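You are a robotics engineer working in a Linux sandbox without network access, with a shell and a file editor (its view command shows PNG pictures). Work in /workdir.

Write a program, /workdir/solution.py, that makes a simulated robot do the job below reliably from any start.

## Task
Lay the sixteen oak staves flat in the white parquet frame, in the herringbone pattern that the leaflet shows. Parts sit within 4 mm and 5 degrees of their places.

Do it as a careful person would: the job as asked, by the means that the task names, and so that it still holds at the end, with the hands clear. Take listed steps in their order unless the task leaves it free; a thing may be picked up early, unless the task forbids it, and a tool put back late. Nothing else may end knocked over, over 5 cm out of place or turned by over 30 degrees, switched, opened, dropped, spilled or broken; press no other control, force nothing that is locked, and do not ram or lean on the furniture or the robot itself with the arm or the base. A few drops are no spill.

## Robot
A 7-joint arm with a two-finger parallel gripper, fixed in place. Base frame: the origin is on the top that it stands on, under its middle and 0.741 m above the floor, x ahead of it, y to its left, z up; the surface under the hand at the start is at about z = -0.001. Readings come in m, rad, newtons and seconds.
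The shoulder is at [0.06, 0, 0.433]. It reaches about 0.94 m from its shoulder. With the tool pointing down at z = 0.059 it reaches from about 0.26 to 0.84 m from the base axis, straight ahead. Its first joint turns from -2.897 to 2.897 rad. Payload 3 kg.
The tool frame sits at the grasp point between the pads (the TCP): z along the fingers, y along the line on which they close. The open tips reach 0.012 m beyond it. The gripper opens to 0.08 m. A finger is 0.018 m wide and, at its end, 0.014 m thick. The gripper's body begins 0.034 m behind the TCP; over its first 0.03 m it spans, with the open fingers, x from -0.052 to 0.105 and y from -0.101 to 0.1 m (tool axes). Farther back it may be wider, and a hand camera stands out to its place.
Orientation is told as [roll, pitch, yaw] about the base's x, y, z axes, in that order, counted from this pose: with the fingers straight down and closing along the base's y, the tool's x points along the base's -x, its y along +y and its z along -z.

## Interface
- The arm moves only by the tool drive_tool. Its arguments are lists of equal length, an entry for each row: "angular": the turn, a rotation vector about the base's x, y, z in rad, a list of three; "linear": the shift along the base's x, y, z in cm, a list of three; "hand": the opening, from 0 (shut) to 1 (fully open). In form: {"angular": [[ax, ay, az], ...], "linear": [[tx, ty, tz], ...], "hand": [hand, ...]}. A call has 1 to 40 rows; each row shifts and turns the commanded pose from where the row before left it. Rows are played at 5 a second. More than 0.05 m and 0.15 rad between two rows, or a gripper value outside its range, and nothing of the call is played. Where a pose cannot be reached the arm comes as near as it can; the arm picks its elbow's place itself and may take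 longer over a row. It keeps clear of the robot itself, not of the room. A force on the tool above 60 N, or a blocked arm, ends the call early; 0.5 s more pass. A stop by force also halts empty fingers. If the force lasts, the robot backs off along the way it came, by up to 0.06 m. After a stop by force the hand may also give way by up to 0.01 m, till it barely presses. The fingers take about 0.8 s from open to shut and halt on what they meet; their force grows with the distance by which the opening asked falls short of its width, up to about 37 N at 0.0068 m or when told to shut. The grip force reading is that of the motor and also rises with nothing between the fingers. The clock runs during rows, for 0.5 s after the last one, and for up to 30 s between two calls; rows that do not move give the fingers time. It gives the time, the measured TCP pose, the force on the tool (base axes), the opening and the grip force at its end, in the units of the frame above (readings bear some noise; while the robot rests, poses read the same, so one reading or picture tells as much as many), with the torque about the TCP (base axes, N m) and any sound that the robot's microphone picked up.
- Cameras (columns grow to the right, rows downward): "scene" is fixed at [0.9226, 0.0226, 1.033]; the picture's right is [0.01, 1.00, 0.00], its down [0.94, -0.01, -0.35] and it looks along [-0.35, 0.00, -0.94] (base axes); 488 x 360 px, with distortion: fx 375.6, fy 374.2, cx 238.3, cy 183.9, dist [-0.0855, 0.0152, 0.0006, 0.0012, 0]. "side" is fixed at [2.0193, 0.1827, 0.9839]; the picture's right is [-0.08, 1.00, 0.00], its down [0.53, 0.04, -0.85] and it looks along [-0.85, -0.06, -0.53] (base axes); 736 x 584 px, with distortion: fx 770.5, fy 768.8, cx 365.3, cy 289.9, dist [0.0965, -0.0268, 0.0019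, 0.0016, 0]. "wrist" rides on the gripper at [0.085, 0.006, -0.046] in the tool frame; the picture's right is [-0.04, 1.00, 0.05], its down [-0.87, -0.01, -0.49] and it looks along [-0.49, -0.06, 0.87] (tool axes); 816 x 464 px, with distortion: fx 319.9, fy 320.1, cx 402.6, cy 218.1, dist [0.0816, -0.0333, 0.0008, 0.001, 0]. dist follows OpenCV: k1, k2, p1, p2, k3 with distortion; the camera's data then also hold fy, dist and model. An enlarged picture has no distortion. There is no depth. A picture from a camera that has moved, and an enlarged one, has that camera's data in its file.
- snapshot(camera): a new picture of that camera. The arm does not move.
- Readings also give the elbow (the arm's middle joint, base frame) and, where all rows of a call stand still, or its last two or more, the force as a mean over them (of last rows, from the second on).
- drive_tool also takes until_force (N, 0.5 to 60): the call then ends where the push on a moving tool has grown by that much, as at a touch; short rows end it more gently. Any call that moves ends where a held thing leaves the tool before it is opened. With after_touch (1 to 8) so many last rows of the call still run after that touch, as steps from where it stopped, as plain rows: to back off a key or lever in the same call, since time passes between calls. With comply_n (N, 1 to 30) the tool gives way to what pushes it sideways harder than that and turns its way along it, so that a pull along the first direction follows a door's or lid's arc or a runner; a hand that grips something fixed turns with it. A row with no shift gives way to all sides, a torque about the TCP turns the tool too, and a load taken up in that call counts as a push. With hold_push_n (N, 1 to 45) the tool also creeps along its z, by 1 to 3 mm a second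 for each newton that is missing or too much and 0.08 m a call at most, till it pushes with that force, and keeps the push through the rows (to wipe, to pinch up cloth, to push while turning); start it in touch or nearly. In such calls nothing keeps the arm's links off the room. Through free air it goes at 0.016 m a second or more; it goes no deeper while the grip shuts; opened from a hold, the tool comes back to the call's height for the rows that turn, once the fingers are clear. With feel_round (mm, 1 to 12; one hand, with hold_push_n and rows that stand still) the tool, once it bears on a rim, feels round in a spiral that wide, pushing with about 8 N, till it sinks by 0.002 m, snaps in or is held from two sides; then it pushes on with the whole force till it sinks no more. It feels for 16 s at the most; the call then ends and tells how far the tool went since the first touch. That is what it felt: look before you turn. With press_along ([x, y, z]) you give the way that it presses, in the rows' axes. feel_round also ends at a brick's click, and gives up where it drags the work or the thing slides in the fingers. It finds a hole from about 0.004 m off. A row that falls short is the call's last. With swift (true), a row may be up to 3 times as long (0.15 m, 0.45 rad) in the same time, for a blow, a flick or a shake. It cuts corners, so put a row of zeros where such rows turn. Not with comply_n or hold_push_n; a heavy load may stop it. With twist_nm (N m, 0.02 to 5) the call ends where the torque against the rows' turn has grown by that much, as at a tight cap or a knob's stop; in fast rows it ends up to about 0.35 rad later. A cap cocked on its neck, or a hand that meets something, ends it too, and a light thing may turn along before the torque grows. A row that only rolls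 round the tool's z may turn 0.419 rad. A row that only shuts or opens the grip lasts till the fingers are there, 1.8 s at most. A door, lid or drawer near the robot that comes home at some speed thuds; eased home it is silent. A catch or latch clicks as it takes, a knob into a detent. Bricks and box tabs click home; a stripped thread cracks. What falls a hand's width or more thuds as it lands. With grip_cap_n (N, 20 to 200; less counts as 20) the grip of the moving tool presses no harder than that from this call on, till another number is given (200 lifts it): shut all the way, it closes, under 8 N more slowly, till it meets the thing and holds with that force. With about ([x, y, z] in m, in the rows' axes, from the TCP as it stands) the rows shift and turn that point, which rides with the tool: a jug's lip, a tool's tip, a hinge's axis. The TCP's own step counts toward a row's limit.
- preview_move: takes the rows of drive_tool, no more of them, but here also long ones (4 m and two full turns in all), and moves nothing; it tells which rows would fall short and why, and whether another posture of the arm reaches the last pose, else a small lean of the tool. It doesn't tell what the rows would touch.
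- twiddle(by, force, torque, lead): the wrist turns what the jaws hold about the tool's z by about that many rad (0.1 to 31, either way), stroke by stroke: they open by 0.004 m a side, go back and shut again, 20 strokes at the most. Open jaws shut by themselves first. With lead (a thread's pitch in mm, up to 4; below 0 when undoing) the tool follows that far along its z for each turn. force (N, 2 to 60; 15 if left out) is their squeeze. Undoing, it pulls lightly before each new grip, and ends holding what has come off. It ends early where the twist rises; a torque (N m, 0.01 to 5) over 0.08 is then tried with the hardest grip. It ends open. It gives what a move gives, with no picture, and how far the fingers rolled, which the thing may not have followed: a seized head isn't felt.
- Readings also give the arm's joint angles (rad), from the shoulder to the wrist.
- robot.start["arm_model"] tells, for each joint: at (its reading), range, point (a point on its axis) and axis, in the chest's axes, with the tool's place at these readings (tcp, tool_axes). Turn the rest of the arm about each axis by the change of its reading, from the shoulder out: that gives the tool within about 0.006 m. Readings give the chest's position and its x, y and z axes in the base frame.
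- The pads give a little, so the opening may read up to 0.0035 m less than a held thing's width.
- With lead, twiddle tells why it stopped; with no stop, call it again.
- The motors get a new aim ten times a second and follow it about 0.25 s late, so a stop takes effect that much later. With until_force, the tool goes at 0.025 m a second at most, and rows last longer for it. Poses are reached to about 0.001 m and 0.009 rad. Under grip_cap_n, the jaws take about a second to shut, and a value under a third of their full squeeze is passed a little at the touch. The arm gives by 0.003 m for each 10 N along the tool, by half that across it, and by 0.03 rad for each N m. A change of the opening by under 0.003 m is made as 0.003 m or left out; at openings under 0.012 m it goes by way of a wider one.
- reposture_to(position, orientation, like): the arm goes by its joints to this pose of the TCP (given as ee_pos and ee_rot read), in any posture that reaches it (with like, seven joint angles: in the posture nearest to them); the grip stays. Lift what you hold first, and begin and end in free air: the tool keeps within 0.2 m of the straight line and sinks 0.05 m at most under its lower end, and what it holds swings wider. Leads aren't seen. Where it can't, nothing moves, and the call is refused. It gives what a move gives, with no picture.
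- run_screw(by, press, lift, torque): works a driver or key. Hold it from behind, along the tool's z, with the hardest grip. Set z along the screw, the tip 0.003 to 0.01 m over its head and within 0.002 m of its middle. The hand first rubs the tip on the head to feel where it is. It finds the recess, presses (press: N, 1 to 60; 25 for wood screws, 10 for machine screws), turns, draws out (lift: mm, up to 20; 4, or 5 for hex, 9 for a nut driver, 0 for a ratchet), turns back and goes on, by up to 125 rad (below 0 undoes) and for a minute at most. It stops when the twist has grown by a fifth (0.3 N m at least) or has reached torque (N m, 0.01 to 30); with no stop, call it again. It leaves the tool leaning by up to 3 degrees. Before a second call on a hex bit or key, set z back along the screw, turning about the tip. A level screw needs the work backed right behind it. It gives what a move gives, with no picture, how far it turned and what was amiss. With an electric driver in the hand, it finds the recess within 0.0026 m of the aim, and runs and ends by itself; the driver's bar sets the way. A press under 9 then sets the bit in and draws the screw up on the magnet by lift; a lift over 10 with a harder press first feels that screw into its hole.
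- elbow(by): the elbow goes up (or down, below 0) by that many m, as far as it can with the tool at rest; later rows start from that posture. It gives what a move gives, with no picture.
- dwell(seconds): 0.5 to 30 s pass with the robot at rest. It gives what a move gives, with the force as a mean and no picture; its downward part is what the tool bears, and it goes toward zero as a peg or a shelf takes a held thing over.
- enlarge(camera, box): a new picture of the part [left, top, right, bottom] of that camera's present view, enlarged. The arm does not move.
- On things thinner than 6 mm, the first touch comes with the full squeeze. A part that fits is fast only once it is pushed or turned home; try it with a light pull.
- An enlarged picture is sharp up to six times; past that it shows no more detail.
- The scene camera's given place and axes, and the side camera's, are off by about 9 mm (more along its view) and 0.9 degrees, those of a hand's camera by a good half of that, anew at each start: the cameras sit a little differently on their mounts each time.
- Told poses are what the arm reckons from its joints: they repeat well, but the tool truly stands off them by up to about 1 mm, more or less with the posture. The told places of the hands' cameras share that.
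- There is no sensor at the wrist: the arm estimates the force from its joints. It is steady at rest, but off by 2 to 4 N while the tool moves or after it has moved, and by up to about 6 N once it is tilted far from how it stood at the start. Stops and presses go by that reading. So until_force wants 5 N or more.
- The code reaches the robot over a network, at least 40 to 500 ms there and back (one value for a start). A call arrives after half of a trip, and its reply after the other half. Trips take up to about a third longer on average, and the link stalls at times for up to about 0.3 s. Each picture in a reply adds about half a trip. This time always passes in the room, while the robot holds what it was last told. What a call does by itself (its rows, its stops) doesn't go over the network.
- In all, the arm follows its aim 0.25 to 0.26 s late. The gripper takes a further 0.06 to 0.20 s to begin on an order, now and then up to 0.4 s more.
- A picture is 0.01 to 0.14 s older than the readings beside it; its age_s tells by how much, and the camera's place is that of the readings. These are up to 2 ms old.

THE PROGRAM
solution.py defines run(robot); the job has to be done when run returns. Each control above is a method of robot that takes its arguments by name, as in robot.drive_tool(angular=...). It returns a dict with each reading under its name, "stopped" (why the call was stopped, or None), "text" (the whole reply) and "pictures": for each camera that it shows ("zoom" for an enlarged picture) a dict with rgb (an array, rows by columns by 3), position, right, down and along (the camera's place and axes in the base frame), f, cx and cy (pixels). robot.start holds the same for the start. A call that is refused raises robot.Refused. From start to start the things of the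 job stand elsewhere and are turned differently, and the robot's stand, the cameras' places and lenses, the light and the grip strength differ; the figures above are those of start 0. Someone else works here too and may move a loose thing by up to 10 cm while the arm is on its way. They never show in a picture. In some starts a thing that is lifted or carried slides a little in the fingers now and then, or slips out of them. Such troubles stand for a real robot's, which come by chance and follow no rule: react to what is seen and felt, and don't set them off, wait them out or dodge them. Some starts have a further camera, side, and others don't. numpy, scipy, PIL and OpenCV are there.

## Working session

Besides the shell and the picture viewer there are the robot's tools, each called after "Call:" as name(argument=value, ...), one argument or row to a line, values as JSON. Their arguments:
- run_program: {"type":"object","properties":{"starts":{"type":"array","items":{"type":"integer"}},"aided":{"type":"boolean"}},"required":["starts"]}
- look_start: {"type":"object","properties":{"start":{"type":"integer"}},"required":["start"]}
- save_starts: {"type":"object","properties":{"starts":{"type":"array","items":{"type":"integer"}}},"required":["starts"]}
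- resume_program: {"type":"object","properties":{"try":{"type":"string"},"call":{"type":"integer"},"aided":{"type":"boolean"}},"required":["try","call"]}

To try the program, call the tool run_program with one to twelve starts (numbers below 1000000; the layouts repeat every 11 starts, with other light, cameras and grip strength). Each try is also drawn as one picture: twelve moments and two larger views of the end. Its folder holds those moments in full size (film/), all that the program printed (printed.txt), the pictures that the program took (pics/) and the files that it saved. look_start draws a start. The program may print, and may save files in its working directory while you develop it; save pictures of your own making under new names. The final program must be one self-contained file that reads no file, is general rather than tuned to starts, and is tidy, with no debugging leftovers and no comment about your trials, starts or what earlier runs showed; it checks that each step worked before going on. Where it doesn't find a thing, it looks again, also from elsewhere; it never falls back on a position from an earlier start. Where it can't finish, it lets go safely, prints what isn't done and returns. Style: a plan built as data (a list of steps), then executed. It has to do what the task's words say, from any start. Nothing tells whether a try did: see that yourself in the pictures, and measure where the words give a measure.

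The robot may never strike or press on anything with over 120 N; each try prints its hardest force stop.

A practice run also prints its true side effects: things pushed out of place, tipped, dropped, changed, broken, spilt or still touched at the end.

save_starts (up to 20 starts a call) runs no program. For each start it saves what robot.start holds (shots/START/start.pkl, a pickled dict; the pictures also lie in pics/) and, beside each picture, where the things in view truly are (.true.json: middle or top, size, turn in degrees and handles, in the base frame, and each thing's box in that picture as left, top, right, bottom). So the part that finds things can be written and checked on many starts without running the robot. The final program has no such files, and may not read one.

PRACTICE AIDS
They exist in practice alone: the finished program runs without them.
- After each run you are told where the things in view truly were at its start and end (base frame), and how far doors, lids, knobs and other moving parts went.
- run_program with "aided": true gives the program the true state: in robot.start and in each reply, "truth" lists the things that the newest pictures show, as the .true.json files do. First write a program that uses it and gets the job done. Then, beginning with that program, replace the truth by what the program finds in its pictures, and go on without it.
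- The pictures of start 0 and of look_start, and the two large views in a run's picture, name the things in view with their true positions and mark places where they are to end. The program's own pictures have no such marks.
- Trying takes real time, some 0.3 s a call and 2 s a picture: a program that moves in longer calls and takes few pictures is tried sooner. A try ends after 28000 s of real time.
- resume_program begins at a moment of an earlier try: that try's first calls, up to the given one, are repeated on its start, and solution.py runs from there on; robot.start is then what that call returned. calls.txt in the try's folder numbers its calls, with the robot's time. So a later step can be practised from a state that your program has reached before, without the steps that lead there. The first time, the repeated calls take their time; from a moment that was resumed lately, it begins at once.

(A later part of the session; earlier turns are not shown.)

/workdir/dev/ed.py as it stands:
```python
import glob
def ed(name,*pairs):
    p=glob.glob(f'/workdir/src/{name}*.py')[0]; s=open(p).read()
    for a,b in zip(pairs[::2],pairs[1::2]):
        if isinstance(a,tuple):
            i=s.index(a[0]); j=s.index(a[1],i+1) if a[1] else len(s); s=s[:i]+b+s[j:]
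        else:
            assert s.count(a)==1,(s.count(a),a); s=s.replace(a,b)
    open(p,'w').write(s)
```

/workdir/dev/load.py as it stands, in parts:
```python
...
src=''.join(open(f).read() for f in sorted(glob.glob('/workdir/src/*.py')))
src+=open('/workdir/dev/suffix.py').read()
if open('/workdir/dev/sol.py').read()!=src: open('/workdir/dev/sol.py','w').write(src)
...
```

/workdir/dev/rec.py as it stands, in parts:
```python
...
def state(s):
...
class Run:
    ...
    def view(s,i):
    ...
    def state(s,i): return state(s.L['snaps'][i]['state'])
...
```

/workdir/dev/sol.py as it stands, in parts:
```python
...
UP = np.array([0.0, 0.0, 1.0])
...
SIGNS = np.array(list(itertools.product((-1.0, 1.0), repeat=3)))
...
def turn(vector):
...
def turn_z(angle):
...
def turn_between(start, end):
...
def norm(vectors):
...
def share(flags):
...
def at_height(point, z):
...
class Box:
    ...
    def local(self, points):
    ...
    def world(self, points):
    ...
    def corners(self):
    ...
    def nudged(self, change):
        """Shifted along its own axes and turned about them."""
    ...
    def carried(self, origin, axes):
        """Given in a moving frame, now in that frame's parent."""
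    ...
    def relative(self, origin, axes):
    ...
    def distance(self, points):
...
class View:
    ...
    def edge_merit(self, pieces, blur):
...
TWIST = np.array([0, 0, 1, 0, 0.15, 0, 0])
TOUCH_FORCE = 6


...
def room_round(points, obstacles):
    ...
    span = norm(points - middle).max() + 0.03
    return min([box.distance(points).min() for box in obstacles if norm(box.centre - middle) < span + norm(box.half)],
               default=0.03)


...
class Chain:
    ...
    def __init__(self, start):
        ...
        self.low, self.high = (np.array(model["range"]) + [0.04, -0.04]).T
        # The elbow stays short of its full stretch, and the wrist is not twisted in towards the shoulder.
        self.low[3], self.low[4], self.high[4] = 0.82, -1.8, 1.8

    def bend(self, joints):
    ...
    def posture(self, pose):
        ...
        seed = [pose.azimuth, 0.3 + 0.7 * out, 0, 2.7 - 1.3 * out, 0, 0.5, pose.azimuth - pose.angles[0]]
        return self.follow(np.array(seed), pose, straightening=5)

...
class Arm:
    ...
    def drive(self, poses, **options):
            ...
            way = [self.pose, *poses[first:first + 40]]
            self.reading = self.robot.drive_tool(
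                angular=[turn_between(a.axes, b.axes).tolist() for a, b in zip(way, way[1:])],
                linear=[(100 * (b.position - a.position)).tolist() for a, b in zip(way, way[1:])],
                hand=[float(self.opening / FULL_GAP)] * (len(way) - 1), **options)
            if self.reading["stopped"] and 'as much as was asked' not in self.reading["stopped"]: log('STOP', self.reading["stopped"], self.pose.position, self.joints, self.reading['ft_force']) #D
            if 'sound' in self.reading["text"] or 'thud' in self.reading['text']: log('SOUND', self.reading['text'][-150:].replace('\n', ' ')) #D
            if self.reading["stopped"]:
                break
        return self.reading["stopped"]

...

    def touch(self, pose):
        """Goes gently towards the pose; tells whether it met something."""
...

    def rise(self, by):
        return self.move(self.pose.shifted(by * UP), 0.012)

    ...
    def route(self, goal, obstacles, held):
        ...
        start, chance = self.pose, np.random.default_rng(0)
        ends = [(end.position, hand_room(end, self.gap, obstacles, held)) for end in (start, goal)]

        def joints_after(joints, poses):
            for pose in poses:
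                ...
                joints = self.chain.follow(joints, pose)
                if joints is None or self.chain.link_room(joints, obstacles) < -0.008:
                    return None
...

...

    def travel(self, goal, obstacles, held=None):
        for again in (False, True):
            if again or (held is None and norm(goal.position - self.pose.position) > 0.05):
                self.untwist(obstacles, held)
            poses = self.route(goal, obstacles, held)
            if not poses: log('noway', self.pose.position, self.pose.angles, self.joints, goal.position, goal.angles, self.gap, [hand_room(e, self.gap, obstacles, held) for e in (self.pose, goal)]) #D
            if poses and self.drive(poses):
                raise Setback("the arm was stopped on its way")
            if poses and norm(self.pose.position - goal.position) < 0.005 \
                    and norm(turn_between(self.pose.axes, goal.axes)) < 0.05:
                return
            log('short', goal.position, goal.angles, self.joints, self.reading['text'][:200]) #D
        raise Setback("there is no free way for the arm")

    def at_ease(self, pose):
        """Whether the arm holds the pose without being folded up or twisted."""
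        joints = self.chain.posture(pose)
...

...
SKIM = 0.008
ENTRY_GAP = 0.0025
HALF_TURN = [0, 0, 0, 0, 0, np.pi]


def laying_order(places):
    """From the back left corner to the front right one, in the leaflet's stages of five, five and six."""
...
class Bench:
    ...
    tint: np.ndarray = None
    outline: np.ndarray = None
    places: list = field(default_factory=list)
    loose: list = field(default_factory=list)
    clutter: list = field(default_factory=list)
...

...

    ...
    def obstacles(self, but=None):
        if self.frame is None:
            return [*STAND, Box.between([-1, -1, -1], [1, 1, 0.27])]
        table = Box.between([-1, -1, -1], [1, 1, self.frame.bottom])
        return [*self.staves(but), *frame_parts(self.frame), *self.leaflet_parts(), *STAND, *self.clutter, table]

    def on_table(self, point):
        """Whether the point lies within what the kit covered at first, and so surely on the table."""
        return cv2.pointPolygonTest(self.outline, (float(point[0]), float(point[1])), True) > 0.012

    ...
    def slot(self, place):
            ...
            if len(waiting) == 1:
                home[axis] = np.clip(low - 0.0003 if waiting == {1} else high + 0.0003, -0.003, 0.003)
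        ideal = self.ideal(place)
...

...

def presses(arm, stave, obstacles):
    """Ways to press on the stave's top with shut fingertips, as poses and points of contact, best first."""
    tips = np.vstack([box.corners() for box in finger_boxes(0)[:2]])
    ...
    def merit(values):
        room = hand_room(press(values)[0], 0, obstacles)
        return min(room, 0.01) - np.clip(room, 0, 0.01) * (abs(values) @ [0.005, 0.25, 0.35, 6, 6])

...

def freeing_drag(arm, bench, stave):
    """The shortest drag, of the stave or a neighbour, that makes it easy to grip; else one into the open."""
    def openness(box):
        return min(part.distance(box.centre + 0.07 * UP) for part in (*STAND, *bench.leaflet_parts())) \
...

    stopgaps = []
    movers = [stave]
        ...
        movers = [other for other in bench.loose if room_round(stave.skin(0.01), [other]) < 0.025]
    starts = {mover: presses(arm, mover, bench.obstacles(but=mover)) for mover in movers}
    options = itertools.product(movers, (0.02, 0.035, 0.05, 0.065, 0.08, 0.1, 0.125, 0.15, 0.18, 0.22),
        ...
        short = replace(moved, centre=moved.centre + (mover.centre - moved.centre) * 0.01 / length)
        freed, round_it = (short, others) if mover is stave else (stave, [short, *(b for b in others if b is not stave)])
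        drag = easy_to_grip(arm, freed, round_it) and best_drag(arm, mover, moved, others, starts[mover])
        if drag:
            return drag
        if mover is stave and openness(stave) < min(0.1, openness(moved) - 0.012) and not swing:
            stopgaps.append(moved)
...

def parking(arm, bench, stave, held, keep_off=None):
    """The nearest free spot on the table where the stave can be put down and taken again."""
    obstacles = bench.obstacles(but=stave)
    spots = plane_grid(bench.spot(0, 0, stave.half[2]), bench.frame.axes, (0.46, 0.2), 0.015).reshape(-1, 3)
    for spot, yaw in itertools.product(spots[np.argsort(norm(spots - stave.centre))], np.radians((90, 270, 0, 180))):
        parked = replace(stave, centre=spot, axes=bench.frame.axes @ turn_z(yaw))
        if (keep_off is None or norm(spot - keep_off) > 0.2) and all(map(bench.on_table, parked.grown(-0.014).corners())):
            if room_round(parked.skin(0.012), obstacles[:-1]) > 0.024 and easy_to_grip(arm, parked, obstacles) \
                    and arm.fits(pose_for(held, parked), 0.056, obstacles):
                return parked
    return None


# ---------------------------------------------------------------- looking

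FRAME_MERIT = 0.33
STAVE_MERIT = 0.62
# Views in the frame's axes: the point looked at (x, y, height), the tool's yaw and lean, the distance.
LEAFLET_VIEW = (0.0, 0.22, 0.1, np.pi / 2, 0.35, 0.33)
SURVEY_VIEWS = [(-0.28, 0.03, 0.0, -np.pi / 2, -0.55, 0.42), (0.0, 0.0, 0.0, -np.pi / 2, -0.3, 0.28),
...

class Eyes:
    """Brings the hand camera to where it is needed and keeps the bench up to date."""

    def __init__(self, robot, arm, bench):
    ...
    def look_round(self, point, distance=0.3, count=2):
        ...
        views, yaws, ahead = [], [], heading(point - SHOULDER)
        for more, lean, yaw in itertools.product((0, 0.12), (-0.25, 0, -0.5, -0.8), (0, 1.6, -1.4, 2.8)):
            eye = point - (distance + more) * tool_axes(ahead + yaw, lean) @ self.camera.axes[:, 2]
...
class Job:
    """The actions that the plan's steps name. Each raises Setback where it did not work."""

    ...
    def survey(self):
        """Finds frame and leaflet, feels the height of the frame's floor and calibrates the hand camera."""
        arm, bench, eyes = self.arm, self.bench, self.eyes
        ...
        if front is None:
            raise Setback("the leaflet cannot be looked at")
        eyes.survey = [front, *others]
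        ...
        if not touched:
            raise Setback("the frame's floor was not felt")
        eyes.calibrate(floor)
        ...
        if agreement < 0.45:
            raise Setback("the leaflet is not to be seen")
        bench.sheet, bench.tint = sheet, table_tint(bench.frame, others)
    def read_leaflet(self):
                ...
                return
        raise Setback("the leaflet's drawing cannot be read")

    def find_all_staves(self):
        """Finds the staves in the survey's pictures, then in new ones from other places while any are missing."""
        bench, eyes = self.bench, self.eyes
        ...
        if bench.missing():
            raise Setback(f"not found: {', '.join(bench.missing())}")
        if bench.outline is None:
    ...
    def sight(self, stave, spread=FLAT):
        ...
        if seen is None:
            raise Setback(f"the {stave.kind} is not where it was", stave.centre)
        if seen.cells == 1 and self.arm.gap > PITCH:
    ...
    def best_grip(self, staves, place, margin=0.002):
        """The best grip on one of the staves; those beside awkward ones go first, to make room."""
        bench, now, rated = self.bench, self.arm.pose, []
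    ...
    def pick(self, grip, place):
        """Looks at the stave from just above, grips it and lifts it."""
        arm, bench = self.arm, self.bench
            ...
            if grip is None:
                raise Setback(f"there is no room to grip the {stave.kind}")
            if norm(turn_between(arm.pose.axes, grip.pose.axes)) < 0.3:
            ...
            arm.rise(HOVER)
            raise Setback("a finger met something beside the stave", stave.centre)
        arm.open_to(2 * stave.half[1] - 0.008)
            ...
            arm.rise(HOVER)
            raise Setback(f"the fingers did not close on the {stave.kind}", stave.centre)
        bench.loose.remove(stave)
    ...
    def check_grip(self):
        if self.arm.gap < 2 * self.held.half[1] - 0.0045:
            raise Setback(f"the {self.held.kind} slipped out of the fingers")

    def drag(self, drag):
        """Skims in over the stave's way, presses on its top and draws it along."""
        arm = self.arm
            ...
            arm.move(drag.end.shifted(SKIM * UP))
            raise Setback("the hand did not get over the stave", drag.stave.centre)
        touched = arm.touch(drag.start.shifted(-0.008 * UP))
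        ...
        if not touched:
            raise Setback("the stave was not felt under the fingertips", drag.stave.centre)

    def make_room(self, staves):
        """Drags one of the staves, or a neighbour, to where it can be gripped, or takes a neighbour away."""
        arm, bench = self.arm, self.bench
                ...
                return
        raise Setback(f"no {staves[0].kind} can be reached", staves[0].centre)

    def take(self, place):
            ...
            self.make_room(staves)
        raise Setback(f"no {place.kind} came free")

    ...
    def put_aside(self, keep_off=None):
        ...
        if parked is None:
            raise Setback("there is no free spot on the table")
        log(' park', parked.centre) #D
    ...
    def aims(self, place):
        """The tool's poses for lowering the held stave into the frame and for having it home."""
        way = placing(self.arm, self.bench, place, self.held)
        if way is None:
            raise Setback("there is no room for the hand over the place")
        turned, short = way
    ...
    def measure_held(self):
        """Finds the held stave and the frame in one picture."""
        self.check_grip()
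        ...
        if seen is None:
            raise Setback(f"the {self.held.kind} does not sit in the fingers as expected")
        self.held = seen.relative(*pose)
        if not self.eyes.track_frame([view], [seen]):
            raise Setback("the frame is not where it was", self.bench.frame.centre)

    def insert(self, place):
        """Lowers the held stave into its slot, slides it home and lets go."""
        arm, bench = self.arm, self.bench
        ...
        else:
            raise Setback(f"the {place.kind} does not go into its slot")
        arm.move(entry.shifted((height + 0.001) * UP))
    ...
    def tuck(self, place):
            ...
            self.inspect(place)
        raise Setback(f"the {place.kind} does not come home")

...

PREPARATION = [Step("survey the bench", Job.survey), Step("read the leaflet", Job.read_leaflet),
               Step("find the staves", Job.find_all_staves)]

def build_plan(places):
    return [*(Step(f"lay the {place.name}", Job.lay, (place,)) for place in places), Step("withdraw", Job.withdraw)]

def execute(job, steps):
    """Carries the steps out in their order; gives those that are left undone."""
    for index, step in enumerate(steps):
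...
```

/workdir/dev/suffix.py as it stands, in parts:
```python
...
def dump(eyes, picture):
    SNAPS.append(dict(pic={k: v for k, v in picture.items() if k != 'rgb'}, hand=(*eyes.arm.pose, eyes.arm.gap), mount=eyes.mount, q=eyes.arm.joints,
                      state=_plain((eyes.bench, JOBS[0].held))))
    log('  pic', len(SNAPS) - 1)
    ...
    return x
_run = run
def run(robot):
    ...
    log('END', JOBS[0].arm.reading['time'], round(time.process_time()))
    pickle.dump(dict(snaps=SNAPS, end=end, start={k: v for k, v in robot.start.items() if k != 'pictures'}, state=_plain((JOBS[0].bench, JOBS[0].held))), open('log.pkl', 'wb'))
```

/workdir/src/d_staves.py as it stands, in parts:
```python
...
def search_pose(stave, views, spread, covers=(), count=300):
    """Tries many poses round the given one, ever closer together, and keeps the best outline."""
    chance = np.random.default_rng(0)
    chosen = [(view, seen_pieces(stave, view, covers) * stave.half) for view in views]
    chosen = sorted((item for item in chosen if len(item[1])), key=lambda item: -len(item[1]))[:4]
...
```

```bash
cd /workdir/dev && cp -r ../src ../src_011 && python3 - <<'E'
from ed import ed
ed('a_','''    @property
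    def tilt(self):''','''    @property
    def on_edge(self):
        return self.half[1] < self.half[2]

    @property
    def tilt(self):''',
'''"""Its axes run along its grain, its width and its thickness."""''','''"""Its x runs along its grain and its z points up."""''',
'''    def skin(self, spacing):''','''    def offset(self, other):
        """How far any corner is from the other box's, along one of the axes."""
        return abs(self.local(other.corners()) - SIGNS * self.half).max()

    def skin(self, spacing):''')
ed('d_',
('def fit_stave','def search_pose'),'''def fit_stave(stave, views, spread, reaches, covers=()):
    """Refines a stave's pose; gives it and how well its edges agree."""
    def pieces_of(values, _):
        chosen = [(view, seen_pieces(stave.nudged(values), view, covers) * stave.half) for view in views]
        return lambda trial: [(view, stave.nudged(trial).world(pieces)) for view, pieces in chosen if len(pieces)]

    values, agree = fit_edges(np.zeros(6), spread, pieces_of, reaches)
    return stave.nudged(values), share(agree) if len(agree) > 7 else 0.0


''',
'''            found.append((merit, stave))
    return found
''','''            found.append((merit, stave))
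    return found


def resting_poses(half, point, supports):
    """The middles and axes with which a box can come to rest on the supports near the point."""
    step, point = 0.002, at_height(point, 0)
    grid = plane_grid(point, np.eye(3), (0.18, 0.18), step)
    ground = np.max([np.where(box.distance(grid + box.centre[2] * UP) < -0.003, box.top, -1) for box in supports],
                    axis=0).astype(np.float32)
    spots = plane_grid(np.zeros(3), np.eye(3), (0.09, 0.09), 3 * step).reshape(-1, 3)
    sole = Box(-half[2] * UP, np.eye(3), half * [1, 1, 0]).skin(0.007)[::2]
    tilts = np.array([turn([roll, pitch * min(1, 0.03 / half[0]), 0])
                      for roll, pitch in itertools.product(np.linspace(-0.75, 0.75, 11), repeat=2)])

    def cells_of(points):
        return np.rint(points / step).astype(int) @ [1, len(grid), 0]

    for yaw in np.arange(0, np.pi / 2 if half[0] == half[1] else np.pi, 0.005 / norm(half[:2])):
        axes = turn_z(yaw) @ tilts
        feet = np.einsum("tij,pj->tpi", axes, sole).astype(np.float32)
        under = ground.take(ground.size // 2 + cells_of(spots)[:, None, None] + cells_of(feet))
        heights = (under - feet[..., 2]).max(axis=2)
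        yield point + spots + np.outer(heights.min(axis=1), UP), axes[heights.argmin(axis=1)]


def find_fallen(model, point, views, tint, supports, covers):
    """The merit and pose of a stave like the model that may lie on edge or on other things near the point."""
    guesses, kept, judged = [], [], [(0.0, None)]
    for half in (model.half, model.half[[0, 2, 1]]):
        pieces, faces = box_outline(half, 0.01, 0.003)
        sides = faces.sum(axis=1)
        pieces, sides = pieces[sides[:, 2] > 0] * half, sides[sides[:, 2] > 0]
        for centres, axes in resting_poses(half, point, supports):
            lines = centres[:, None, None] + np.einsum("nij,pej->npei", axes, pieces)
            merits = np.mean([view.edge_merit(lines, 3) for view in views], axis=0)
            weakest = np.min([merits[:, (sides == side).all(axis=1)].mean(axis=1) for side in TOP_SIDES], axis=0)
            merit = merits.mean(axis=1) + weakest
            guesses += [(merit[k], replace(model, centre=centres[k], axes=axes[k], half=half))
                        for k in np.argsort(-merit)[:20]]
    for _, guess in sorted(guesses, key=lambda item: -item[0]):
        if len(kept) < 80 and all(guess.offset(other) > 0.008 for other in kept):
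            kept.append(guess)
    for guess in kept:
        stave, agreement = fit_stave(search_pose(guess, views, FREE, covers, 150), views, FREE, (0.002, 0.002), covers)
        colours = face_colours(stave, views, covers)
        sunk = min(box.distance(stave.skin(0.007)).min() for box in supports)
        if share(woodiness(colours, tint)) > 0.5 and abs(sunk) < 0.004 and not wrong_colour(stave, colours, tint):
            judged.append(((2 * agreement + weakest_side(stave, views, covers)) / 3, stave))
    return max(judged, key=lambda item: item[0])
''',
'for side in ([1, 0, 1], [-1, 0, 1], [0, 1, 1], [0, -1, 1])]','for side in TOP_SIDES]',
'''0.08, 0.08, 0.1])
''','''0.08, 0.08, 0.1])
TOP_SIDES = ([1, 0, 1], [-1, 0, 1], [0, 1, 1], [0, -1, 1])
''',
'def top_points','''def wrong_colour(stave, rgb, tint):
    return share(paleness(rgb, tint) * (-1 if stave.pale else 1) > 0.08) > 0.5


def top_points''')
ed('g_',('    def recognise','    def stock'),'''    def recognise(self, stave, views, spreads, covers):
        """The stave as the views show it near its expected pose, or None; a wider search has to do clearly better."""
        best, to_beat = None, 0.6
        for spread in spreads:
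            if to_beat < 1:
                found = search_pose(stave, views, spread, covers)
                found, agreement = fit_stave(found, views, spread, (0.0015, 0.001), covers)
                log(' see', stave.kind, found.relative(stave.centre, stave.axes).centre * 1000, np.degrees(turn_between(np.eye(3), stave.axes.T @ found.axes)), agreement, share(woodiness(face_colours(found, views, covers), self.bench.tint))) #D
                if agreement > to_beat and share(woodiness(face_colours(found, views, covers), self.bench.tint)) > 0.3:
                    best, to_beat = found, agreement + 0.12
        return best

''')
E
cat > t11.py <<'E'
from rec import *
import sol,re
sol.log=lambda *a:None
def eyes(b):
    e=Eyes.__new__(Eyes); e.bench=b; return e
def spreads(h):
    return [(np.array([[x,.0004,z],[.005,t,.005]])@abs(h.axes)).ravel() for x,z,t in SL]
SL=eval(sys.argv[1])
rng=np.random.default_rng(1); R={k:[] for k in ('none','z','z2','x','tilt','all')}
for d in sorted(glob.glob('/workdir/runs/01[01]_*')):
    r=Run(d.split('/')[-1])
    for i in range(len(r.L['snaps'])):
        b,h=r.state(i)
        if h is None: continue
        v=r.view(i); e=h.carried(*v.hand[:2]); s=eyes(b).recognise(e,[v],spreads(h),())
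        if s is None: print(d[-9:],i,'none'); continue
        if e.offset(s)>.0017: print(d[-9:],i,h.kind,(e.local(s.centre)*1000).round(1),np.degrees(turn_between(np.eye(3),e.axes.T@s.axes)).round(1))
        if i%2: continue
        for k,(x,z,t) in dict(z=(0,.004,0),z2=(0,.0015,0),x=(.005,0,0),tilt=(0,0,.1),all=(.004,.003,.1)).items():
            sg=rng.choice([-1,1],2); h2=s.relative(*v.hand[:2]).carried(np.array([x*sg[0],0,-z]),turn([0,t*sg[1],0]))
            s2=eyes(b).recognise(h2.carried(*v.hand[:2]),[v],spreads(h),())
            R[k].append(99 if s2 is None else norm((s2.centre-s.centre)[:2])*1000)
for k,v in R.items():
    if v: v=np.array(v); print(k,len(v),np.percentile(v,[50,90]).round(1),(v>1.5).sum(),(v>3).sum(),(v>90).sum())
E
python3 t11.py "((.0007,.0001,.005),(.005,.003,.01),(.005,.003,.08))"
```

```text
10_start8 34 square dark stave [ 1.5 -0.2 -1.5] [ 0.  -1.2 -0.2]
10_start8 115 square dark stave [ 0.2 -2.   1.6] [0.1 0.1 0.1]
10_start8 117 square dark stave [-0.  -1.5  1.9] [0.2 0.  0. ]
11_start5 28 short dark stave [ 0.4  0.2 -3.3] [-0.2 -0.3 -0.3]
z 48 [0.1 0.7] 1 1 0
z2 48 [0.3 1.1] 5 0 0
x 48 [0.2 0.6] 0 0 0
tilt 48 [0.2 0.8] 0 0 0
all 48 [0.2 0.9] 1 1 0
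```

```bash
cd /workdir/dev && grep -c "def find_fallen" ../src/d_staves.py && python3 - <<'E'
from ed import ed
ed('e_',
'''    return min([box.distance(points).min() for box in obstacles if norm(box.centre - middle) < span + norm(box.half)],
               default=0.03)''',
'''    near = [box for box in obstacles if (abs(box.local(middle)) - box.half).max() < span]
    return min([0.03, *(box.distance(points).min() for box in near)])''',
'''        # The elbow stays short of its full stretch, and the wrist is not twisted in towards the shoulder.
        self.low[3], self.low[4], self.high[4] = 0.82, -1.8, 1.8
''','''        self.low[3] = LEAST_ELBOW_BEND
''',
'TOUCH_FORCE = 6\n','LEAST_ELBOW_BEND = 0.82\nMOST_FOREARM_TWIST = 1.8\nTOUCH_FORCE = 6\n',
'''        return self.follow(np.array(seed), pose, straightening=5)''',
'''        joints = self.follow(np.array(seed), pose, straightening=5)
        return joints if joints is not None and abs(joints[4]) < MOST_FOREARM_TWIST else None''',
'''            if 'sound' in''','''            if not self.reading["stopped"] and not self.is_at(way[-1]): log('FELL', way[-1].position, self.pose.position, self.joints, self.reading['text'].split('elbow:')[-1].replace('\\n', ' ')[25:]) #D
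            if 'sound' in''',
('    def touch','    def rise'),'''    def is_at(self, pose):
        return norm(self.pose.position - pose.position) < 0.004 and norm(turn_between(self.pose.axes, pose.axes)) < 0.05

    def touch(self, pose, force=TOUCH_FORCE):
        """Goes gently towards the pose; tells whether it met something."""
        stopped = self.move(pose, 0.003, until_force=force)
        if not stopped and not self.is_at(pose):
            stopped = self.move(pose, 0.008, until_force=force)
        return bool(stopped)

    def edge_to(self, pose):
        """Goes gently to the pose; tells whether it got there."""
        return any(not self.touch(pose, force) and self.is_at(pose) for force in (TOUCH_FORCE, TOUCH_FORCE + 2))

''',
'''        def joints_after(joints, poses):''','''        most_twist = max(MOST_FOREARM_TWIST, abs(self.joints[4]) + 0.4)

        def joints_after(joints, poses):''',
'''held)) for end in (start, goal)]

        most''','''held)) for end in (start, goal)]
        most''',
'''                if joints is None or self.chain.link_room(joints, obstacles) < -0.008:''',
'''                if joints is None or abs(joints[4]) > most_twist or self.chain.link_room(joints, obstacles) < link_margin:''',
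'''        most_twist = max''','''        link_margin = min(0, self.chain.link_room(self.joints, obstacles)) - 0.008
        most_twist = max''',
('    def travel','    def at_ease'),'''    def travel(self, goal, obstacles, held=None):
        """Goes to the goal through free air; where it finds no way, it rises, untwists and tries again."""
        for attempt in range(3):
            if attempt == 2 and hand_room(self.pose.shifted(0.05 * UP), self.gap, obstacles, held) > 0.012:
                self.rise(0.05)
            if attempt or abs(self.joints[4]) > 1.2 or (held is None and norm(goal.position - self.pose.position) > 0.05):
                self.untwist(obstacles, held)
            poses = self.route(goal, obstacles, held)
            if not poses: log('noway', self.pose.position, self.pose.angles, self.joints, goal.position, goal.angles, self.gap, [hand_room(e, self.gap, obstacles, held) for e in (self.pose, goal)]) #D
            if poses and self.drive(poses):
                raise Setback("the arm was stopped on its way")
            if self.is_at(goal):
                return
        raise Setback("there is no free way for the arm")

''')
ed('f_',
'''ENTRY_GAP = 0.0025
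''','''ENTRY_GAP = 0.0025
MOST_PACKING = 0.002
CLEAR_BORDER = 0.105
TALLEST_THING = 0.27
''',
'''    outline: np.ndarray = None
''','''    outline: np.ndarray = None
    fence: list = field(default_factory=list)
''',
'[1, 1, 0.27])]','[1, 1, TALLEST_THING])]',
'''        return [*self.staves(but), *frame_parts(self.frame), *self.leaflet_parts(), *STAND, *self.clutter, table]
''','''        return [*self.fence, *self.leaflet_parts(), *STAND, *self.supports(but)]

    def supports(self, but=None):
        """The low things and, last, the table."""
        table = Box.between([-2, -2, -1], [2, 2, self.frame.bottom])
        return [*self.staves(but), *frame_parts(self.frame), *self.clutter, table]

    def stake_out(self):
        """Widens the outline of the kit to all its parts, and fences off the table beyond, where tall things stand."""
        corners = [box.corners()[:, :2] for box in (self.frame, *self.loose)]
        corners += [] if self.outline is None else [self.outline]
        self.outline = cv2.convexHull(np.vstack(corners).astype(np.float32))[:, 0]
        self.fence = []
        for angle in np.radians(np.arange(0, 360, 30)):
            axes = self.frame.axes @ turn_z(angle)
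            edge = (self.outline @ axes[:2, 0]).max() + CLEAR_BORDER
            self.fence.append(Box.between([edge, -2, -1], [edge + 2, 2, TALLEST_THING]).carried(np.zeros(3), axes))

    def astray(self, stave):
        """Whether a loose stave lies otherwise than flat on the table."""
        return stave.top > self.frame.bottom + THICK * self.scale + 0.005

    def place_of(self, stave):
        """The open place in which a loose stave happens to lie, or nearly so."""
        stave = self.in_frame(stave)
        for place in self.places:
            ideal = self.ideal(place)
            yaw = wrap(stave.yaw - ideal.yaw, np.pi / 2 if stave.cells == 1 else np.pi)
            if place not in self.laid and place.kind == stave.kind and abs(stave.top - ideal.top) < 0.004 \\
                    and abs(yaw) < 0.15 and norm(stave.centre - ideal.centre) < 0.01:
                return place
        return None

    def laid_near(self, box, within):
        return {place for place, stave in self.laid.items()
                if box.distance(self.on_frame(stave).skin(0.01)).min() < within}
''',
'''        table = Box.between([-1, -1, -1], [1, 1, self.frame.bottom])
''','',
'within what the kit covered at first, and','within the outline of the kit, and',
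'''                home[axis] = np.clip(low - 0.0003 if waiting == {1} else high + 0.0003, -0.003, 0.003)''',
'''                home[axis] = max(low - 0.0003, -MOST_PACKING) if waiting == {1} else min(high + 0.0003, MOST_PACKING)''',
'''def presses(arm, stave, obstacles):
    """Ways to press on the stave's top with shut fingertips, as poses and points of contact, best first."""''',
'''def presses(arm, stave, obstacles, slipped=()):
    """Ways to press on the stave's top with shut fingertips, as poses and points of contact, best first.

    Far leant fingertips hold only with a corner. Leans and rolls near the `slipped` ones are left out.
    """''',
'''        room = hand_room(press(values)[0], 0, obstacles)
''','''        slant = abs(values[1:3])
        if (slant[0] > 0.62 and slant[1] < 0.3) or any(norm(slant - other) < 0.12 for other in slipped):
            return -1
        room = hand_room(press(values)[0], 0, obstacles)
''',
'''    chance = np.random.default_rng(0)
    kept''','''    chance = np.random.default_rng()
    kept''',
'def freeing_drag(arm, bench, stave):','''def downhill_drag(arm, bench, stave):
    """Draws a leaning stave off what it leans on."""
    level = replace(stave, centre=at_height(stave.centre, stave.top - stave.half[2]), axes=turn_z(stave.yaw))
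    bearing = heading(stave.axes[:, 2]) + np.random.default_rng().uniform(-0.6, 0.6)
    moved, obstacles = replace(level, centre=level.centre + 0.02 * turn_z(bearing)[:, 0]), bench.obstacles(but=stave)
    drag = best_drag(arm, level, moved, obstacles, presses(arm, level, obstacles))
    return drag and replace(drag, stave=stave)


def openness(bench, box):
    return min(part.distance(box.centre + 0.07 * UP) for part in (*STAND, *bench.leaflet_parts())) \\
        + 0.3 * min(0.15, bench.sheet.distance(box.centre))


def freeing_drag(arm, bench, stave, slipped=()):''',
('    def openness(box):','    stopgaps = []'),'''    if stave.tilt > 0.08:
        return downhill_drag(arm, bench, stave)
''',
'presses(arm, mover, bench.obstacles(but=mover))','presses(arm, mover, bench.obstacles(but=mover), slipped)',
'openness(stave) < min(0.1, openness(moved) - 0.012)','openness(bench, stave) < min(0.1, openness(bench, moved) - 0.012)',
'''        freed, round_it = (short, others) if mover is stave else (stave, [short, *(b for b in others if b is not stave)])
''','''        freed = short if mover is stave else stave
        round_it = [box for box in (short, *others) if box is not freed]
''',
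('def parking',None),'''def parking(arm, bench, stave, held, keep_off=None):
    """The nearest free spot on the table where the stave can be put down, laid over if on edge, and taken again."""
    obstacles = bench.obstacles(but=stave)
    spots = plane_grid(bench.spot(0, 0, stave.half[2]), bench.frame.axes, (0.46, 0.24), 0.015).reshape(-1, 3)
    spots = [spot for spot in spots[np.argsort(norm(spots - stave.centre))]
             if bench.on_table(spot) and (keep_off is None or norm(spot - keep_off) > 0.2)]
    for room, spot, yaw in itertools.product((0.024, 0.006), spots, np.radians((90, 270, 0, 180))):
        parked = replace(stave, centre=spot, axes=bench.frame.axes @ turn_z(yaw))
        taken = parked.nudged([0, 0.02, 0, 0, 0, 0]).grown([0, 0.02, 0]) if stave.on_edge else parked
        if all(map(bench.on_table, taken.grown(-0.014).corners())) \\
                and room_round(taken.skin(0.012), obstacles[:-1]) > room \\
                and arm.fits(pose_for(held, parked), 0.056, obstacles) \\
                and (room < 0.01 or easy_to_grip(arm, parked, obstacles)):
            return parked
    return None


''')
ed('g_',
'itertools.product((0, 0.12), (-0.25','itertools.product((0, 0.1, 0.2), (-0.25',
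('    def stock',None),'''    def stock(self, middle, half, views):
        """Finds anew the staves that lie flat on the table round a point; what else is found at first is clutter."""
        bench = self.bench
        area = Box(at_height(middle, bench.frame.bottom), bench.frame.axes, np.append(half, 0))
        covers = [bench.sheet, *STAND, *filter(bench.astray, bench.loose)]
        inside = [stave for stave in bench.loose
                  if stave not in covers and area.grown([-0.05, -0.05, 0.1]).distance(stave.centre) < 0
                  and any(view.shows(stave.skin(0.01), covers).all() for view in views)]
        bench.loose = [stave for stave in bench.loose if stave not in inside]
        for merit, stave in find_staves(area, bench.scale, views, bench.tint, [bench.frame, *covers],
                                        [*bench.loose, *bench.clutter]):
            if merit < 0.8: log('  stock', stave.kind, stave.centre, merit) #D
            if merit > STAVE_MERIT and stave.kind in bench.missing():
                bench.loose.append(stave)
            elif merit > 0.4 and bench.outline is None:
                bench.clutter.append(Box(stave.centre, stave.axes, stave.half + [0.012, 0.004, 0.008]))

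    def find_stray(self, point, views):
        """Looks near the point for a missing stave that does not lie flat on the table."""
        bench, found = self.bench, []
        covers = [box.grown(-0.002) for box in bench.covers() if box is not bench.sheet] + [bench.sheet]
        for kind in bench.missing():
            model = bench.ideal(next(place for place in bench.places if place.kind == kind))
            found.append(find_fallen(model, point, views, bench.tint, bench.supports(), covers))
        merit, stave = max(found, key=lambda item: item[0], default=(0, None))
        if stave: log(' stray', stave.kind, stave.centre, stave.yaw, stave.tilt, stave.on_edge, merit) #D
        if merit > STRAY_MERIT:
            if not bench.astray(stave):
                stave.centre[2], stave.axes = bench.frame.bottom + stave.half[2], turn_z(stave.yaw)
            bench.loose.append(stave)


''',
'STAVE_MERIT = 0.62\n','STAVE_MERIT = 0.62\nSTRAY_MERIT = 0.7\n')
E
cat > ../src/h_job.py <<'E'
# ---------------------------------------------------------------- the job

ATTEMPTS = 8
TOLERANCE = 0.0034
SQUEEZE = 0.008
# How a stave may have slid in the fingers, ever more: along itself, out of them, and turning on the pads.
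SLIDES = ((0.0007, 0.0001, 0.005), (0.005, 0.003, 0.01), (0.005, 0.003, 0.08), (0.01, 0.004, 0.2))
NEARBY = (FLAT / 4, FLAT, FLAT * 2)


class Job:
    """The actions that the plan's steps name. Each raises Setback where it did not work."""

    def __init__(self, robot):
        self.robot, self.arm, self.bench = robot, Arm(robot), Bench()
        self.eyes = Eyes(robot, self.arm, self.bench)
        self.held = None
        self.awkward = []
        self.slipped = []
        self.unchecked = set()
        JOBS.append(self) #D

    def travel(self, pose):
        self.arm.travel(pose, self.bench.obstacles(), self.held)

    # -- getting to know the bench

    def survey(self):
        """Finds frame and leaflet, feels the height of the frame's floor and calibrates the hand camera."""
        arm, bench, eyes = self.arm, self.bench, self.eyes
        bench.frame = bench.sheet = None
        arm.open_to(FULL_GAP)
        spotted = sorted((spot_frame(View(picture)) for picture in self.robot.start["pictures"].values()),
                         key=lambda item: -item[0])
        bench.frame, overview = eyes.find_frame([frame.centre for merit, frame in spotted if merit > FRAME_MERIT])
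        others = [overview, *filter(None, (eyes.look_from(*view) for view in SURVEY_VIEWS))]
        front = eyes.look_from(*LEAFLET_VIEW)
        if front is None:
            raise Setback("the leaflet cannot be looked at")
        eyes.survey = [front, *others]
        eyes.calibrate()
        for yaw, (x, y) in ((np.pi / 2, (0.0, -0.03)), (0, (-0.03, 0.0))):
            self.travel(Pose(bench.spot(x, y, 0.08), tool_axes(bench.frame.yaw + yaw)))
            eyes.survey.append(eyes.snap())
        arm.open_to(0)
        arm.rise(-0.04)
        touched = arm.touch(arm.pose.shifted(-0.03 * UP))
        floor = arm.pose.position[2] - TIP
        arm.rise(0.06)
        if not touched:
            raise Setback("the frame's floor was not felt")
        eyes.calibrate(floor)
        sheet, agreement = find_leaflet(bench.frame, front, others)
        log('leaflet', bench.frame.local(sheet.centre), agreement) #D
        if agreement < 0.45:
            raise Setback("the leaflet is not to be seen")
        bench.sheet, bench.tint = sheet, table_tint(bench.frame, others)

    def read_leaflet(self):
        bench, drawing = self.bench, drawing_box(self.bench.sheet)
        self.arm.open_to(FULL_GAP)
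        for aside, lean, distance in itertools.product((0, -0.4, 0.4), (0.35, 0.1), (0.24, 0.32)):
            view = self.eyes.look(drawing.centre, bench.sheet.yaw + np.pi / 2 + aside, lean, distance)
            places = view and (read_pattern(bench.sheet, view)
                               or read_pattern(bench.sheet, self.eyes.zoom(view, drawing.grown(0.015))))
            if places:
                bench.places = laying_order(places)
                log('pattern', hash(tuple(places)) % 1000) #D
                return
        raise Setback("the leaflet's drawing cannot be read")

    def find_all_staves(self):
        """Finds the staves in the survey's pictures, then in new ones from other places while any are missing."""
        bench, eyes = self.bench, self.eyes
        if eyes.survey:
            eyes.stock(bench.spot(-0.05, 0.05), (0.6, 0.36), eyes.survey)
            eyes.survey = []
        for x, y in SEARCH_SPOTS:
            if bench.missing():
                if bench.outline is None:
                    bench.clutter = [box for box in bench.clutter if norm(box.centre - bench.spot(x, y)) > 0.18]
                with contextlib.suppress(Setback):
                    self.look_again(bench.spot(x, y), 0.34)
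        if bench.missing():
            raise Setback(f"not found: {', '.join(bench.missing())}")
        if bench.outline is None:
            self.awkward = [stave.centre for stave in bench.loose
                            if not any(grips(self.arm, stave, bench.obstacles(but=stave)))]
        bench.stake_out()

    def look_again(self, point, distance=0.26):
        """Brings the frame and the staves round the point up to date."""
        self.arm.open_to(FULL_GAP)
        views = self.eyes.look_round(point, distance, count=3)
        if not self.eyes.track_frame(views):
            self.eyes.refind_frame()
            self.unchecked |= set(self.bench.laid)
        self.eyes.find_stray(point, views)
        self.eyes.stock(point, (0.22, 0.22), views)

    def sight(self, stave, views):
        """The loose stave as the views show it; if they do not, it counts as missing."""
        bench = self.bench
        spreads = (FREE / 4, FREE) if bench.astray(stave) else NEARBY
        seen = self.eyes.recognise(stave, views, spreads, bench.covers(but=stave))
        bench.loose.remove(stave)
        if seen is None:
            raise Setback(f"the {stave.kind} is not where it was", stave.centre)
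        if seen.cells == 1 and not seen.on_edge:
            seen = with_grain(seen, views[0])
        bench.loose.append(seen)
        return seen

    # -- taking a stave

    def best_grip(self, staves, place, close_by=False):
        """The best grip on one of the staves; those beside awkward ones go first, to make room."""
        arm, bench, rated = self.arm, self.bench, []
        yaw = arm.pose.angles[0] if close_by or place is None else bench.frame.yaw + bench.ideal(place).yaw
        for stave in staves:
            apart = min([0.2, *(norm(point - stave.centre) for point in self.awkward)])
            for grip in grips(arm, stave, bench.obstacles(but=stave), margin=0.0007 if close_by else 0.002):
                way = placing(arm, bench, place, stave.relative(*grip.pose)) if place else (False, 0)
                if way:
                    rated.append((grip.cost + 50 * way[1] + 0.1 * abs(grip.pose.angles[0] - yaw) + 4 * apart, grip))
        return min(rated, key=lambda item: item[0], default=(0, None))[1]

    def pick(self, grip, place):
        """Looks at the stave from just above, grips it and lifts it."""
        arm, bench = self.arm, self.bench
        for _ in range(3):
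            arm.open_to(max(grip.opening, PITCH))
            self.travel(grip.pose.shifted(HOVER * UP))
            stave = self.sight(grip.stave, [self.eyes.snap()])
            grip = self.best_grip([stave], place, close_by=True)
            if grip is None:
                raise Setback(f"there is no room to grip the {stave.kind}")
            if norm(turn_between(arm.pose.axes, grip.pose.axes)) < 0.3:
                break
        arm.open_to(grip.opening)
        self.travel(grip.pose.shifted(0.02 * stave.axes[:, 2]))
        if not arm.edge_to(grip.pose):
            arm.rise(HOVER)
            raise Setback("a finger met something beside the stave", stave.centre)
        arm.open_to(2 * stave.half[1] - SQUEEZE)
        log(' grip', stave.kind, stave.centre, grip.cost, (arm.gap - 2 * stave.half[1]) * 1000, (arm.pose.position - grip.pose.position) * 1000) #D
        if abs(arm.gap - 2 * stave.half[1] + 0.001) > 0.003:
            arm.open_to(grip.opening)
            arm.rise(HOVER)
            bench.loose.remove(stave)
            raise Setback(f"the fingers did not close on the {stave.kind}", stave.centre)
        bench.loose.remove(stave)
        self.held = stave.relative(at_height(grip.pose.position, arm.pose.position[2]), grip.pose.axes)
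        arm.rise(max(0.02, bench.frame.top + 0.022 - stave.bottom))
        self.check_grip()

    def has_lost_hold(self):
        return self.arm.gap < 2 * self.held.half[1] - 0.0045

    def check_grip(self):
        if self.has_lost_hold():
            raise Setback(f"the {self.held.kind} slipped out of the fingers")

    def drag(self, drag):
        """Skims in over the stave's way, presses on its top and draws it along."""
        arm = self.arm
        arm.open_to(0)
        self.travel(drag.end.shifted(SKIM * UP))
        if not arm.edge_to(drag.start.shifted(SKIM * UP)):
            arm.move(drag.end.shifted(SKIM * UP))
            raise Setback("the hand did not get over the stave", drag.stave.centre)
        touched = arm.touch(drag.start.shifted((drag.stave.centre[2] - drag.stave.top + 0.002) * UP))
        sunk = arm.pose.position[2] - drag.start.position[2]
        if touched:
            first, last = (pose.shifted((sunk - 0.002) * UP) for pose in (drag.start, drag.end))
            arm.drive([first] * 3 + straight(first, last, 0.006) + [last])
        log(' drag', drag.stave.kind, drag.stave.centre, drag.moved.centre - drag.stave.centre, drag.start.angles, touched, sunk * 1000, arm.reading['ft_force'], arm.reading['stopped']) #D
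        arm.rise(SKIM - sunk)
        arm.move(drag.end.shifted(SKIM * UP))
        if not touched:
            raise Setback("the stave was not felt under the fingertips", drag.stave.centre)

    def make_room(self, staves):
        """Drags one of the staves, or a neighbour, to where it can be gripped, or takes a neighbour away."""
        arm, bench, eyes = self.arm, self.bench, self.eyes
        staves = sorted(staves, key=lambda stave: -openness(bench, stave))
        drag = next(filter(None, (freeing_drag(arm, bench, stave, self.slipped) for stave in staves)), None)
        if drag:
            arm.open_to(FULL_GAP)
            seen = self.sight(drag.stave, eyes.look_round(drag.stave.centre, 0.24, count=1))
            if norm(seen.centre - drag.stave.centre) < 0.004:
                self.drag(drag)
                self.follow_drag(drag, seen)
            return
        for neighbour in sorted(bench.loose, key=lambda other: other.distance(staves[0].centre)):
            grip = neighbour.distance(staves[0].centre) < 0.15 and self.best_grip([neighbour], None)
            if grip:
                self.pick(grip, None)
                self.put_aside(keep_off=staves[0].centre)
                return
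        raise Setback(f"no {staves[0].kind} can be reached", staves[0].centre)

    def follow_drag(self, drag, stave):
        """Finds the dragged stave again, and notes a slant of the fingertips with which it stayed behind."""
        bench, way = self.bench, drag.moved.centre - stave.centre
        bench.loose.remove(stave)
        if not bench.astray(stave):
            views = self.eyes.look_round(drag.moved.centre, 0.26, count=1)
            self.eyes.stock(drag.moved.centre, (0.16, 0.16), views)
        if bench.missing():
            self.look_again(stave.centre + 0.3 * way)
        slant = abs(drag.start.angles[1:])
        if norm(slant) > 0.3 and any(norm(other.centre - stave.centre) < min(0.015, 0.4 * norm(way))
                                     for other in bench.loose):
            log(' SLIPPED', slant) #D
            self.slipped = [*self.slipped[-3:], slant]

    def take(self, place):
        for _ in range(5):
            self.find_all_staves()
            staves = [stave for stave in self.bench.loose if stave.kind == place.kind]
            grip = self.best_grip([stave for stave in staves if not stave.on_edge], place)
            if grip:
                self.pick(grip, place)
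                return
            if any(map(self.bench.astray, staves)):
                break
            self.make_room(staves)
        raise Setback(f"no {place.kind} came free")

    # -- putting it down

    def let_go(self):
        """Opens the fingers a little; gives the stave as it was held."""
        stave, self.held = self.held.carried(*self.arm.pose), None
        self.arm.open_to(self.arm.gap + 0.008)
        return stave

    def put_aside(self, keep_off=None):
        """Sets the held stave down on the table; one that is on edge is then laid over with a finger."""
        arm, bench = self.arm, self.bench
        parked = parking(arm, bench, self.held.carried(*arm.pose), self.held, keep_off)
        if parked is None:
            raise Setback("there is no free spot on the table")
        log(' park', parked.centre, parked.on_edge) #D
        pose = pose_for(self.held, parked)
        self.travel(pose.shifted(0.035 * UP))
        self.check_grip()
        arm.touch(pose.shifted(-0.004 * UP))
        self.let_go()
        if parked.on_edge:
            arm.open_to(FULL_GAP)
            arm.touch(arm.pose.shifted(0.055 * parked.axes[:, 1]), 10)
            arm.rise(0.03)
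            self.look_again(parked.world([0, 0.03, 0]))
        else:
            arm.rise(0.03)
            bench.loose.append(parked)

    def clear_strays(self):
        """Lays flat on the table what has fallen on the frame, on other staves or on its edge."""
        bench = self.bench
        for _ in range(6):
            self.find_all_staves()
            stray = max(filter(bench.astray, bench.loose), key=lambda stave: stave.top, default=None)
            if stray is None:
                return
            self.unchecked |= bench.laid_near(stray, 0.015)
            place, grip = bench.place_of(stray), self.best_grip([stray], None)
            if place:
                bench.loose.remove(stray)
                self.note_laid(place, stray)
            elif grip:
                self.pick(grip, None)
                self.put_aside()
            else:
                self.make_room([stray])
        raise Setback("a fallen stave cannot be cleared away")

    def note_laid(self, place, stave):
        ideal = self.bench.ideal(place)
        self.bench.laid[place] = replace(ideal, centre=at_height(self.bench.in_frame(stave).centre, ideal.centre[2]))
        self.unchecked.add(place)

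    def aims(self, place):
        """The tool's poses for lowering the held stave into the frame and for having it home."""
        way = placing(self.arm, self.bench, place, self.held)
        if way is None:
            raise Setback("there is no room for the hand over the place")
        turned, short = way
        return [pose_for(self.held, target.nudged(HALF_TURN) if turned else target)
                .shifted(-short * self.bench.frame.axes[:, 1]) for target in self.bench.slot(place)]

    def measure_held(self):
        """Finds the held stave and the frame in one picture."""
        self.check_grip()
        view, pose = self.eyes.snap(), self.arm.pose
        spreads = [(np.array([[along, 0.0004, out], [0.005, turning, 0.005]]) @ abs(self.held.axes)).ravel()
                   for along, out, turning in SLIDES]
        seen = self.eyes.recognise(self.held.carried(*pose), [view], spreads, ())
        if seen is None:
            raise Setback(f"the {self.held.kind} does not sit in the fingers as expected")
        self.held = seen.relative(*pose)
        if not self.eyes.track_frame([view], [seen]):
            raise Setback("the frame is not where it was", self.bench.frame.centre)

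    def insert(self, place):
        """Lowers the held stave into its slot, slides it home and lets go."""
        arm, bench = self.arm, self.bench
        above = (THICK * bench.scale + 0.004) * UP
        self.travel(self.aims(place)[0].shifted(above + 0.008 * UP))
        fumble(self) #D
        for nudge in ((0, 0), (1, -1), (-1, 1), (1, 1), (-1, -1)):
            self.measure_held()
            entry, home = self.aims(place)
            entry = entry.shifted(bench.frame.axes[:, :2] @ nudge * 0.001)
            arm.move(entry.shifted(above))
            arm.touch(entry.shifted(-0.002 * UP))
            self.check_grip()
            # Between laid staves the fingertips stop on these, with the stave as high as they overlap it.
            height = arm.pose.position[2] - entry.position[2]
            overlap_ = self.held.carried(*entry).top - min(box.carried(*entry).bottom for box in finger_boxes(arm.gap))
            log(' insert', bench.leeway(place).ravel() * 1000, 'h', height * 1000, overlap_ * 1000, 'err', (arm.pose.position - entry.position) @ bench.frame.axes[:, :2] * 1000, np.degrees(turn_between(entry.axes, arm.pose.axes)), arm.reading['ft_force']) #D
            if height < overlap_ + 0.002:
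                break
            arm.move(entry.shifted(above + 0.008 * UP))
        else:
            self.unchecked |= bench.laid_near(bench.slot(place)[1], 0.01)
            raise Setback(f"the {place.kind} does not go into its slot", entry.position)
        arm.move(entry.shifted((height + 0.001) * UP))
        arm.move(home.shifted((height + 0.001) * UP), 0.0015)
        log(' home', (arm.pose.position - home.position) @ bench.frame.axes[:, :2] * 1000, arm.reading['ft_force'] @ bench.frame.axes) #D
        self.note_laid(place, self.let_go())
        arm.rise(0.03)

    # -- checking what is laid

    def inspect(self, place):
        """Looks at the laid stave from just above and feels whether it lies on the frame's floor."""
        arm, bench, eyes = self.arm, self.bench, self.eyes
        stave = bench.on_frame(bench.laid[place])
        arm.open_to(max(arm.opening, PITCH))
        if stave.grown([0, 0, 0.06]).distance(arm.pose.position) > 0:
            self.travel(self.over(stave))
        views = [eyes.snap()]
        eyes.track_frame(views)
        stave, covers = bench.on_frame(bench.laid[place]), bench.covers(but=place)
        stave = (eyes.recognise(stave, views, NEARBY, covers)
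                 or eyes.recognise(stave, eyes.look_round(stave.centre, 0.2), NEARBY, covers) or stave)
        bench.laid[place] = bench.in_frame(stave)
        arm.open_to(0)
        self.travel(self.over(stave))
        top = Pose(at_height(arm.pose.position, stave.top + TIP), arm.pose.axes)
        for force in (TOUCH_FORCE, 15):
            arm.touch(top.shifted(-0.004 * UP), force)
            proud = arm.pose.position[2] - top.position[2]
            if proud < 0.002:
                break
        arm.rise(0.03)
        log(' laid', (bench.laid[place].centre - bench.ideal(place).centre)[:2] * 1000, np.degrees(wrap(bench.laid[place].yaw, np.pi / 2)), 'proud', proud * 1000) #D
        if abs(proud) > 0.002:
            del bench.laid[place]
            self.unchecked.discard(place)
            raise Setback(f"the {place.kind} does not lie flat in its place", stave.centre)

    def over(self, stave):
        """An upright pose above a laid stave, with as little turning of the hand as may be."""
        arm, bench = self.arm, self.bench
        for back, swing in itertools.product((0, 0.012), sorted(np.radians(np.arange(-180, 180, 15)), key=abs)):
            pose = Pose(at_height(stave.centre, stave.top + TIP + 0.025) - back * bench.frame.axes[:, 1],
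                        tool_axes(arm.pose.angles[0] + swing))
            if all(arm.fits(pose.shifted(-down * UP), arm.gap, [*bench.leaflet_parts(), *STAND]) for down in (0, 0.03)):
                return pose
        raise Setback(f"the hand cannot get over the laid {stave.kind}")

    def settle(self, place):
        """Inspects a laid stave, and draws it home where it lies short of that."""
        arm, bench = self.arm, self.bench
        for tucks_left in (3, 2, 1, 0):
            self.inspect(place)
            stave, home = bench.on_frame(bench.laid[place]), bench.slot(place)[1]
            if home.offset(stave) < 0.0025 or (tucks_left < 2 and bench.ideal(place).offset(bench.laid[place]) < 0.0025):
                self.unchecked.discard(place)
                return
            obstacles = [*bench.leaflet_parts(), *STAND]
            drag = tucks_left and best_drag(arm, stave, home, obstacles, presses(arm, stave, obstacles))
            if not drag:
                raise Setback(f"the {place.kind} does not come home")
            self.drag(drag)
            bench.laid[place] = bench.in_frame(home)
            arm.rise(0.02)

    def lay(self, place):
        """Lays the place's stave, once all that come before it are known to lie right."""
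        bench = self.bench
        self.clear_strays()
        for due in bench.places[:bench.places.index(place) + 1]:
            if due not in bench.laid:
                self.take(due)
                self.insert(due)
            if due in self.unchecked:
                self.settle(due)

    def review(self):
        """Looks over the whole floor; a stave that is not plainly in its place is inspected again."""
        bench, eyes = self.bench, self.eyes
        self.lay(bench.places[-1])
        views = self.withdraw(count=2)
        if not eyes.track_frame(views):
            raise Setback("the frame is not where it was", bench.frame.centre)
        for place in bench.places:
            ideal, covers = bench.on_frame(bench.ideal(place)), bench.covers(but=place)
            seen = eyes.recognise(bench.on_frame(bench.laid[place]), views, NEARBY[:1], covers)
            if seen is None or norm(seen.centre - ideal.centre) > TOLERANCE \
                    or wrong_colour(seen, face_colours(seen, views, covers), bench.tint):
                log('DOUBT', place.name, seen and norm(seen.centre - ideal.centre)) #D
                self.unchecked.add(place)
        self.lay(bench.places[-1])

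    def withdraw(self, count=1):
        """Takes the open hand well above the frame; gives what it sees from there."""
        self.arm.open_to(FULL_GAP)
        return self.eyes.look_round(self.bench.frame.centre, 0.28, count)

    # -- when something went wrong

    def recover(self, setback):
        """Frees the hand and looks again where things are in doubt."""
        if self.held is not None and self.has_lost_hold():
            self.held, setback.point = None, self.held.carried(*self.arm.pose).centre
            self.arm.rise(0.03)
        elif self.held is not None:
            self.put_aside()
        if setback.point is not None:
            self.look_again(at_height(setback.point, self.bench.frame.top))

    def give_up(self):
        """Sets down what is held, where it is if there is no better spot, and takes the hand away."""
        for action in (self.put_aside, self.set_down):
            with contextlib.suppress(Setback):
                if self.held is not None and not self.has_lost_hold():
                    action()
        self.held = None
        with contextlib.suppress(Setback):
            if self.bench.sheet is not None:
                self.withdraw()

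    def set_down(self):
        self.arm.touch(Pose(at_height(self.arm.pose.position, self.bench.frame.bottom + TIP), self.arm.pose.axes))
        self.let_go()
        self.arm.rise(0.03)


@dataclass
class Step:
    name: str
    action: object
    arguments: tuple = ()


PREPARATION = [Step("survey the bench", Job.survey),
               Step("read the leaflet", Job.read_leaflet),
               Step("find the staves", Job.find_all_staves)]


def build_plan(places):
    return [*(Step(f"lay the {place.name}", Job.lay, (place,)) for place in places),
            Step("check the finished floor", Job.review),
            Step("take the hand away", Job.withdraw)]


def execute(job, steps):
    """Carries the steps out in their order; gives those that are left undone."""
    for index, step in enumerate(steps):
        setback = None
        log('STEP', step.name, job.arm.reading['time'], round(time.process_time())) #D
        for _ in range(ATTEMPTS):
            try:
                if setback:
                    job.recover(setback)
                step.action(job, *step.arguments)
                break
            except Setback as trouble:
                setback = trouble
                print(f"While trying to {step.name}: {setback}.")
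                log('SETBACK', trouble, job.arm.reading['time'], len(SNAPS), job.arm.reading['stopped']) #D
        else:
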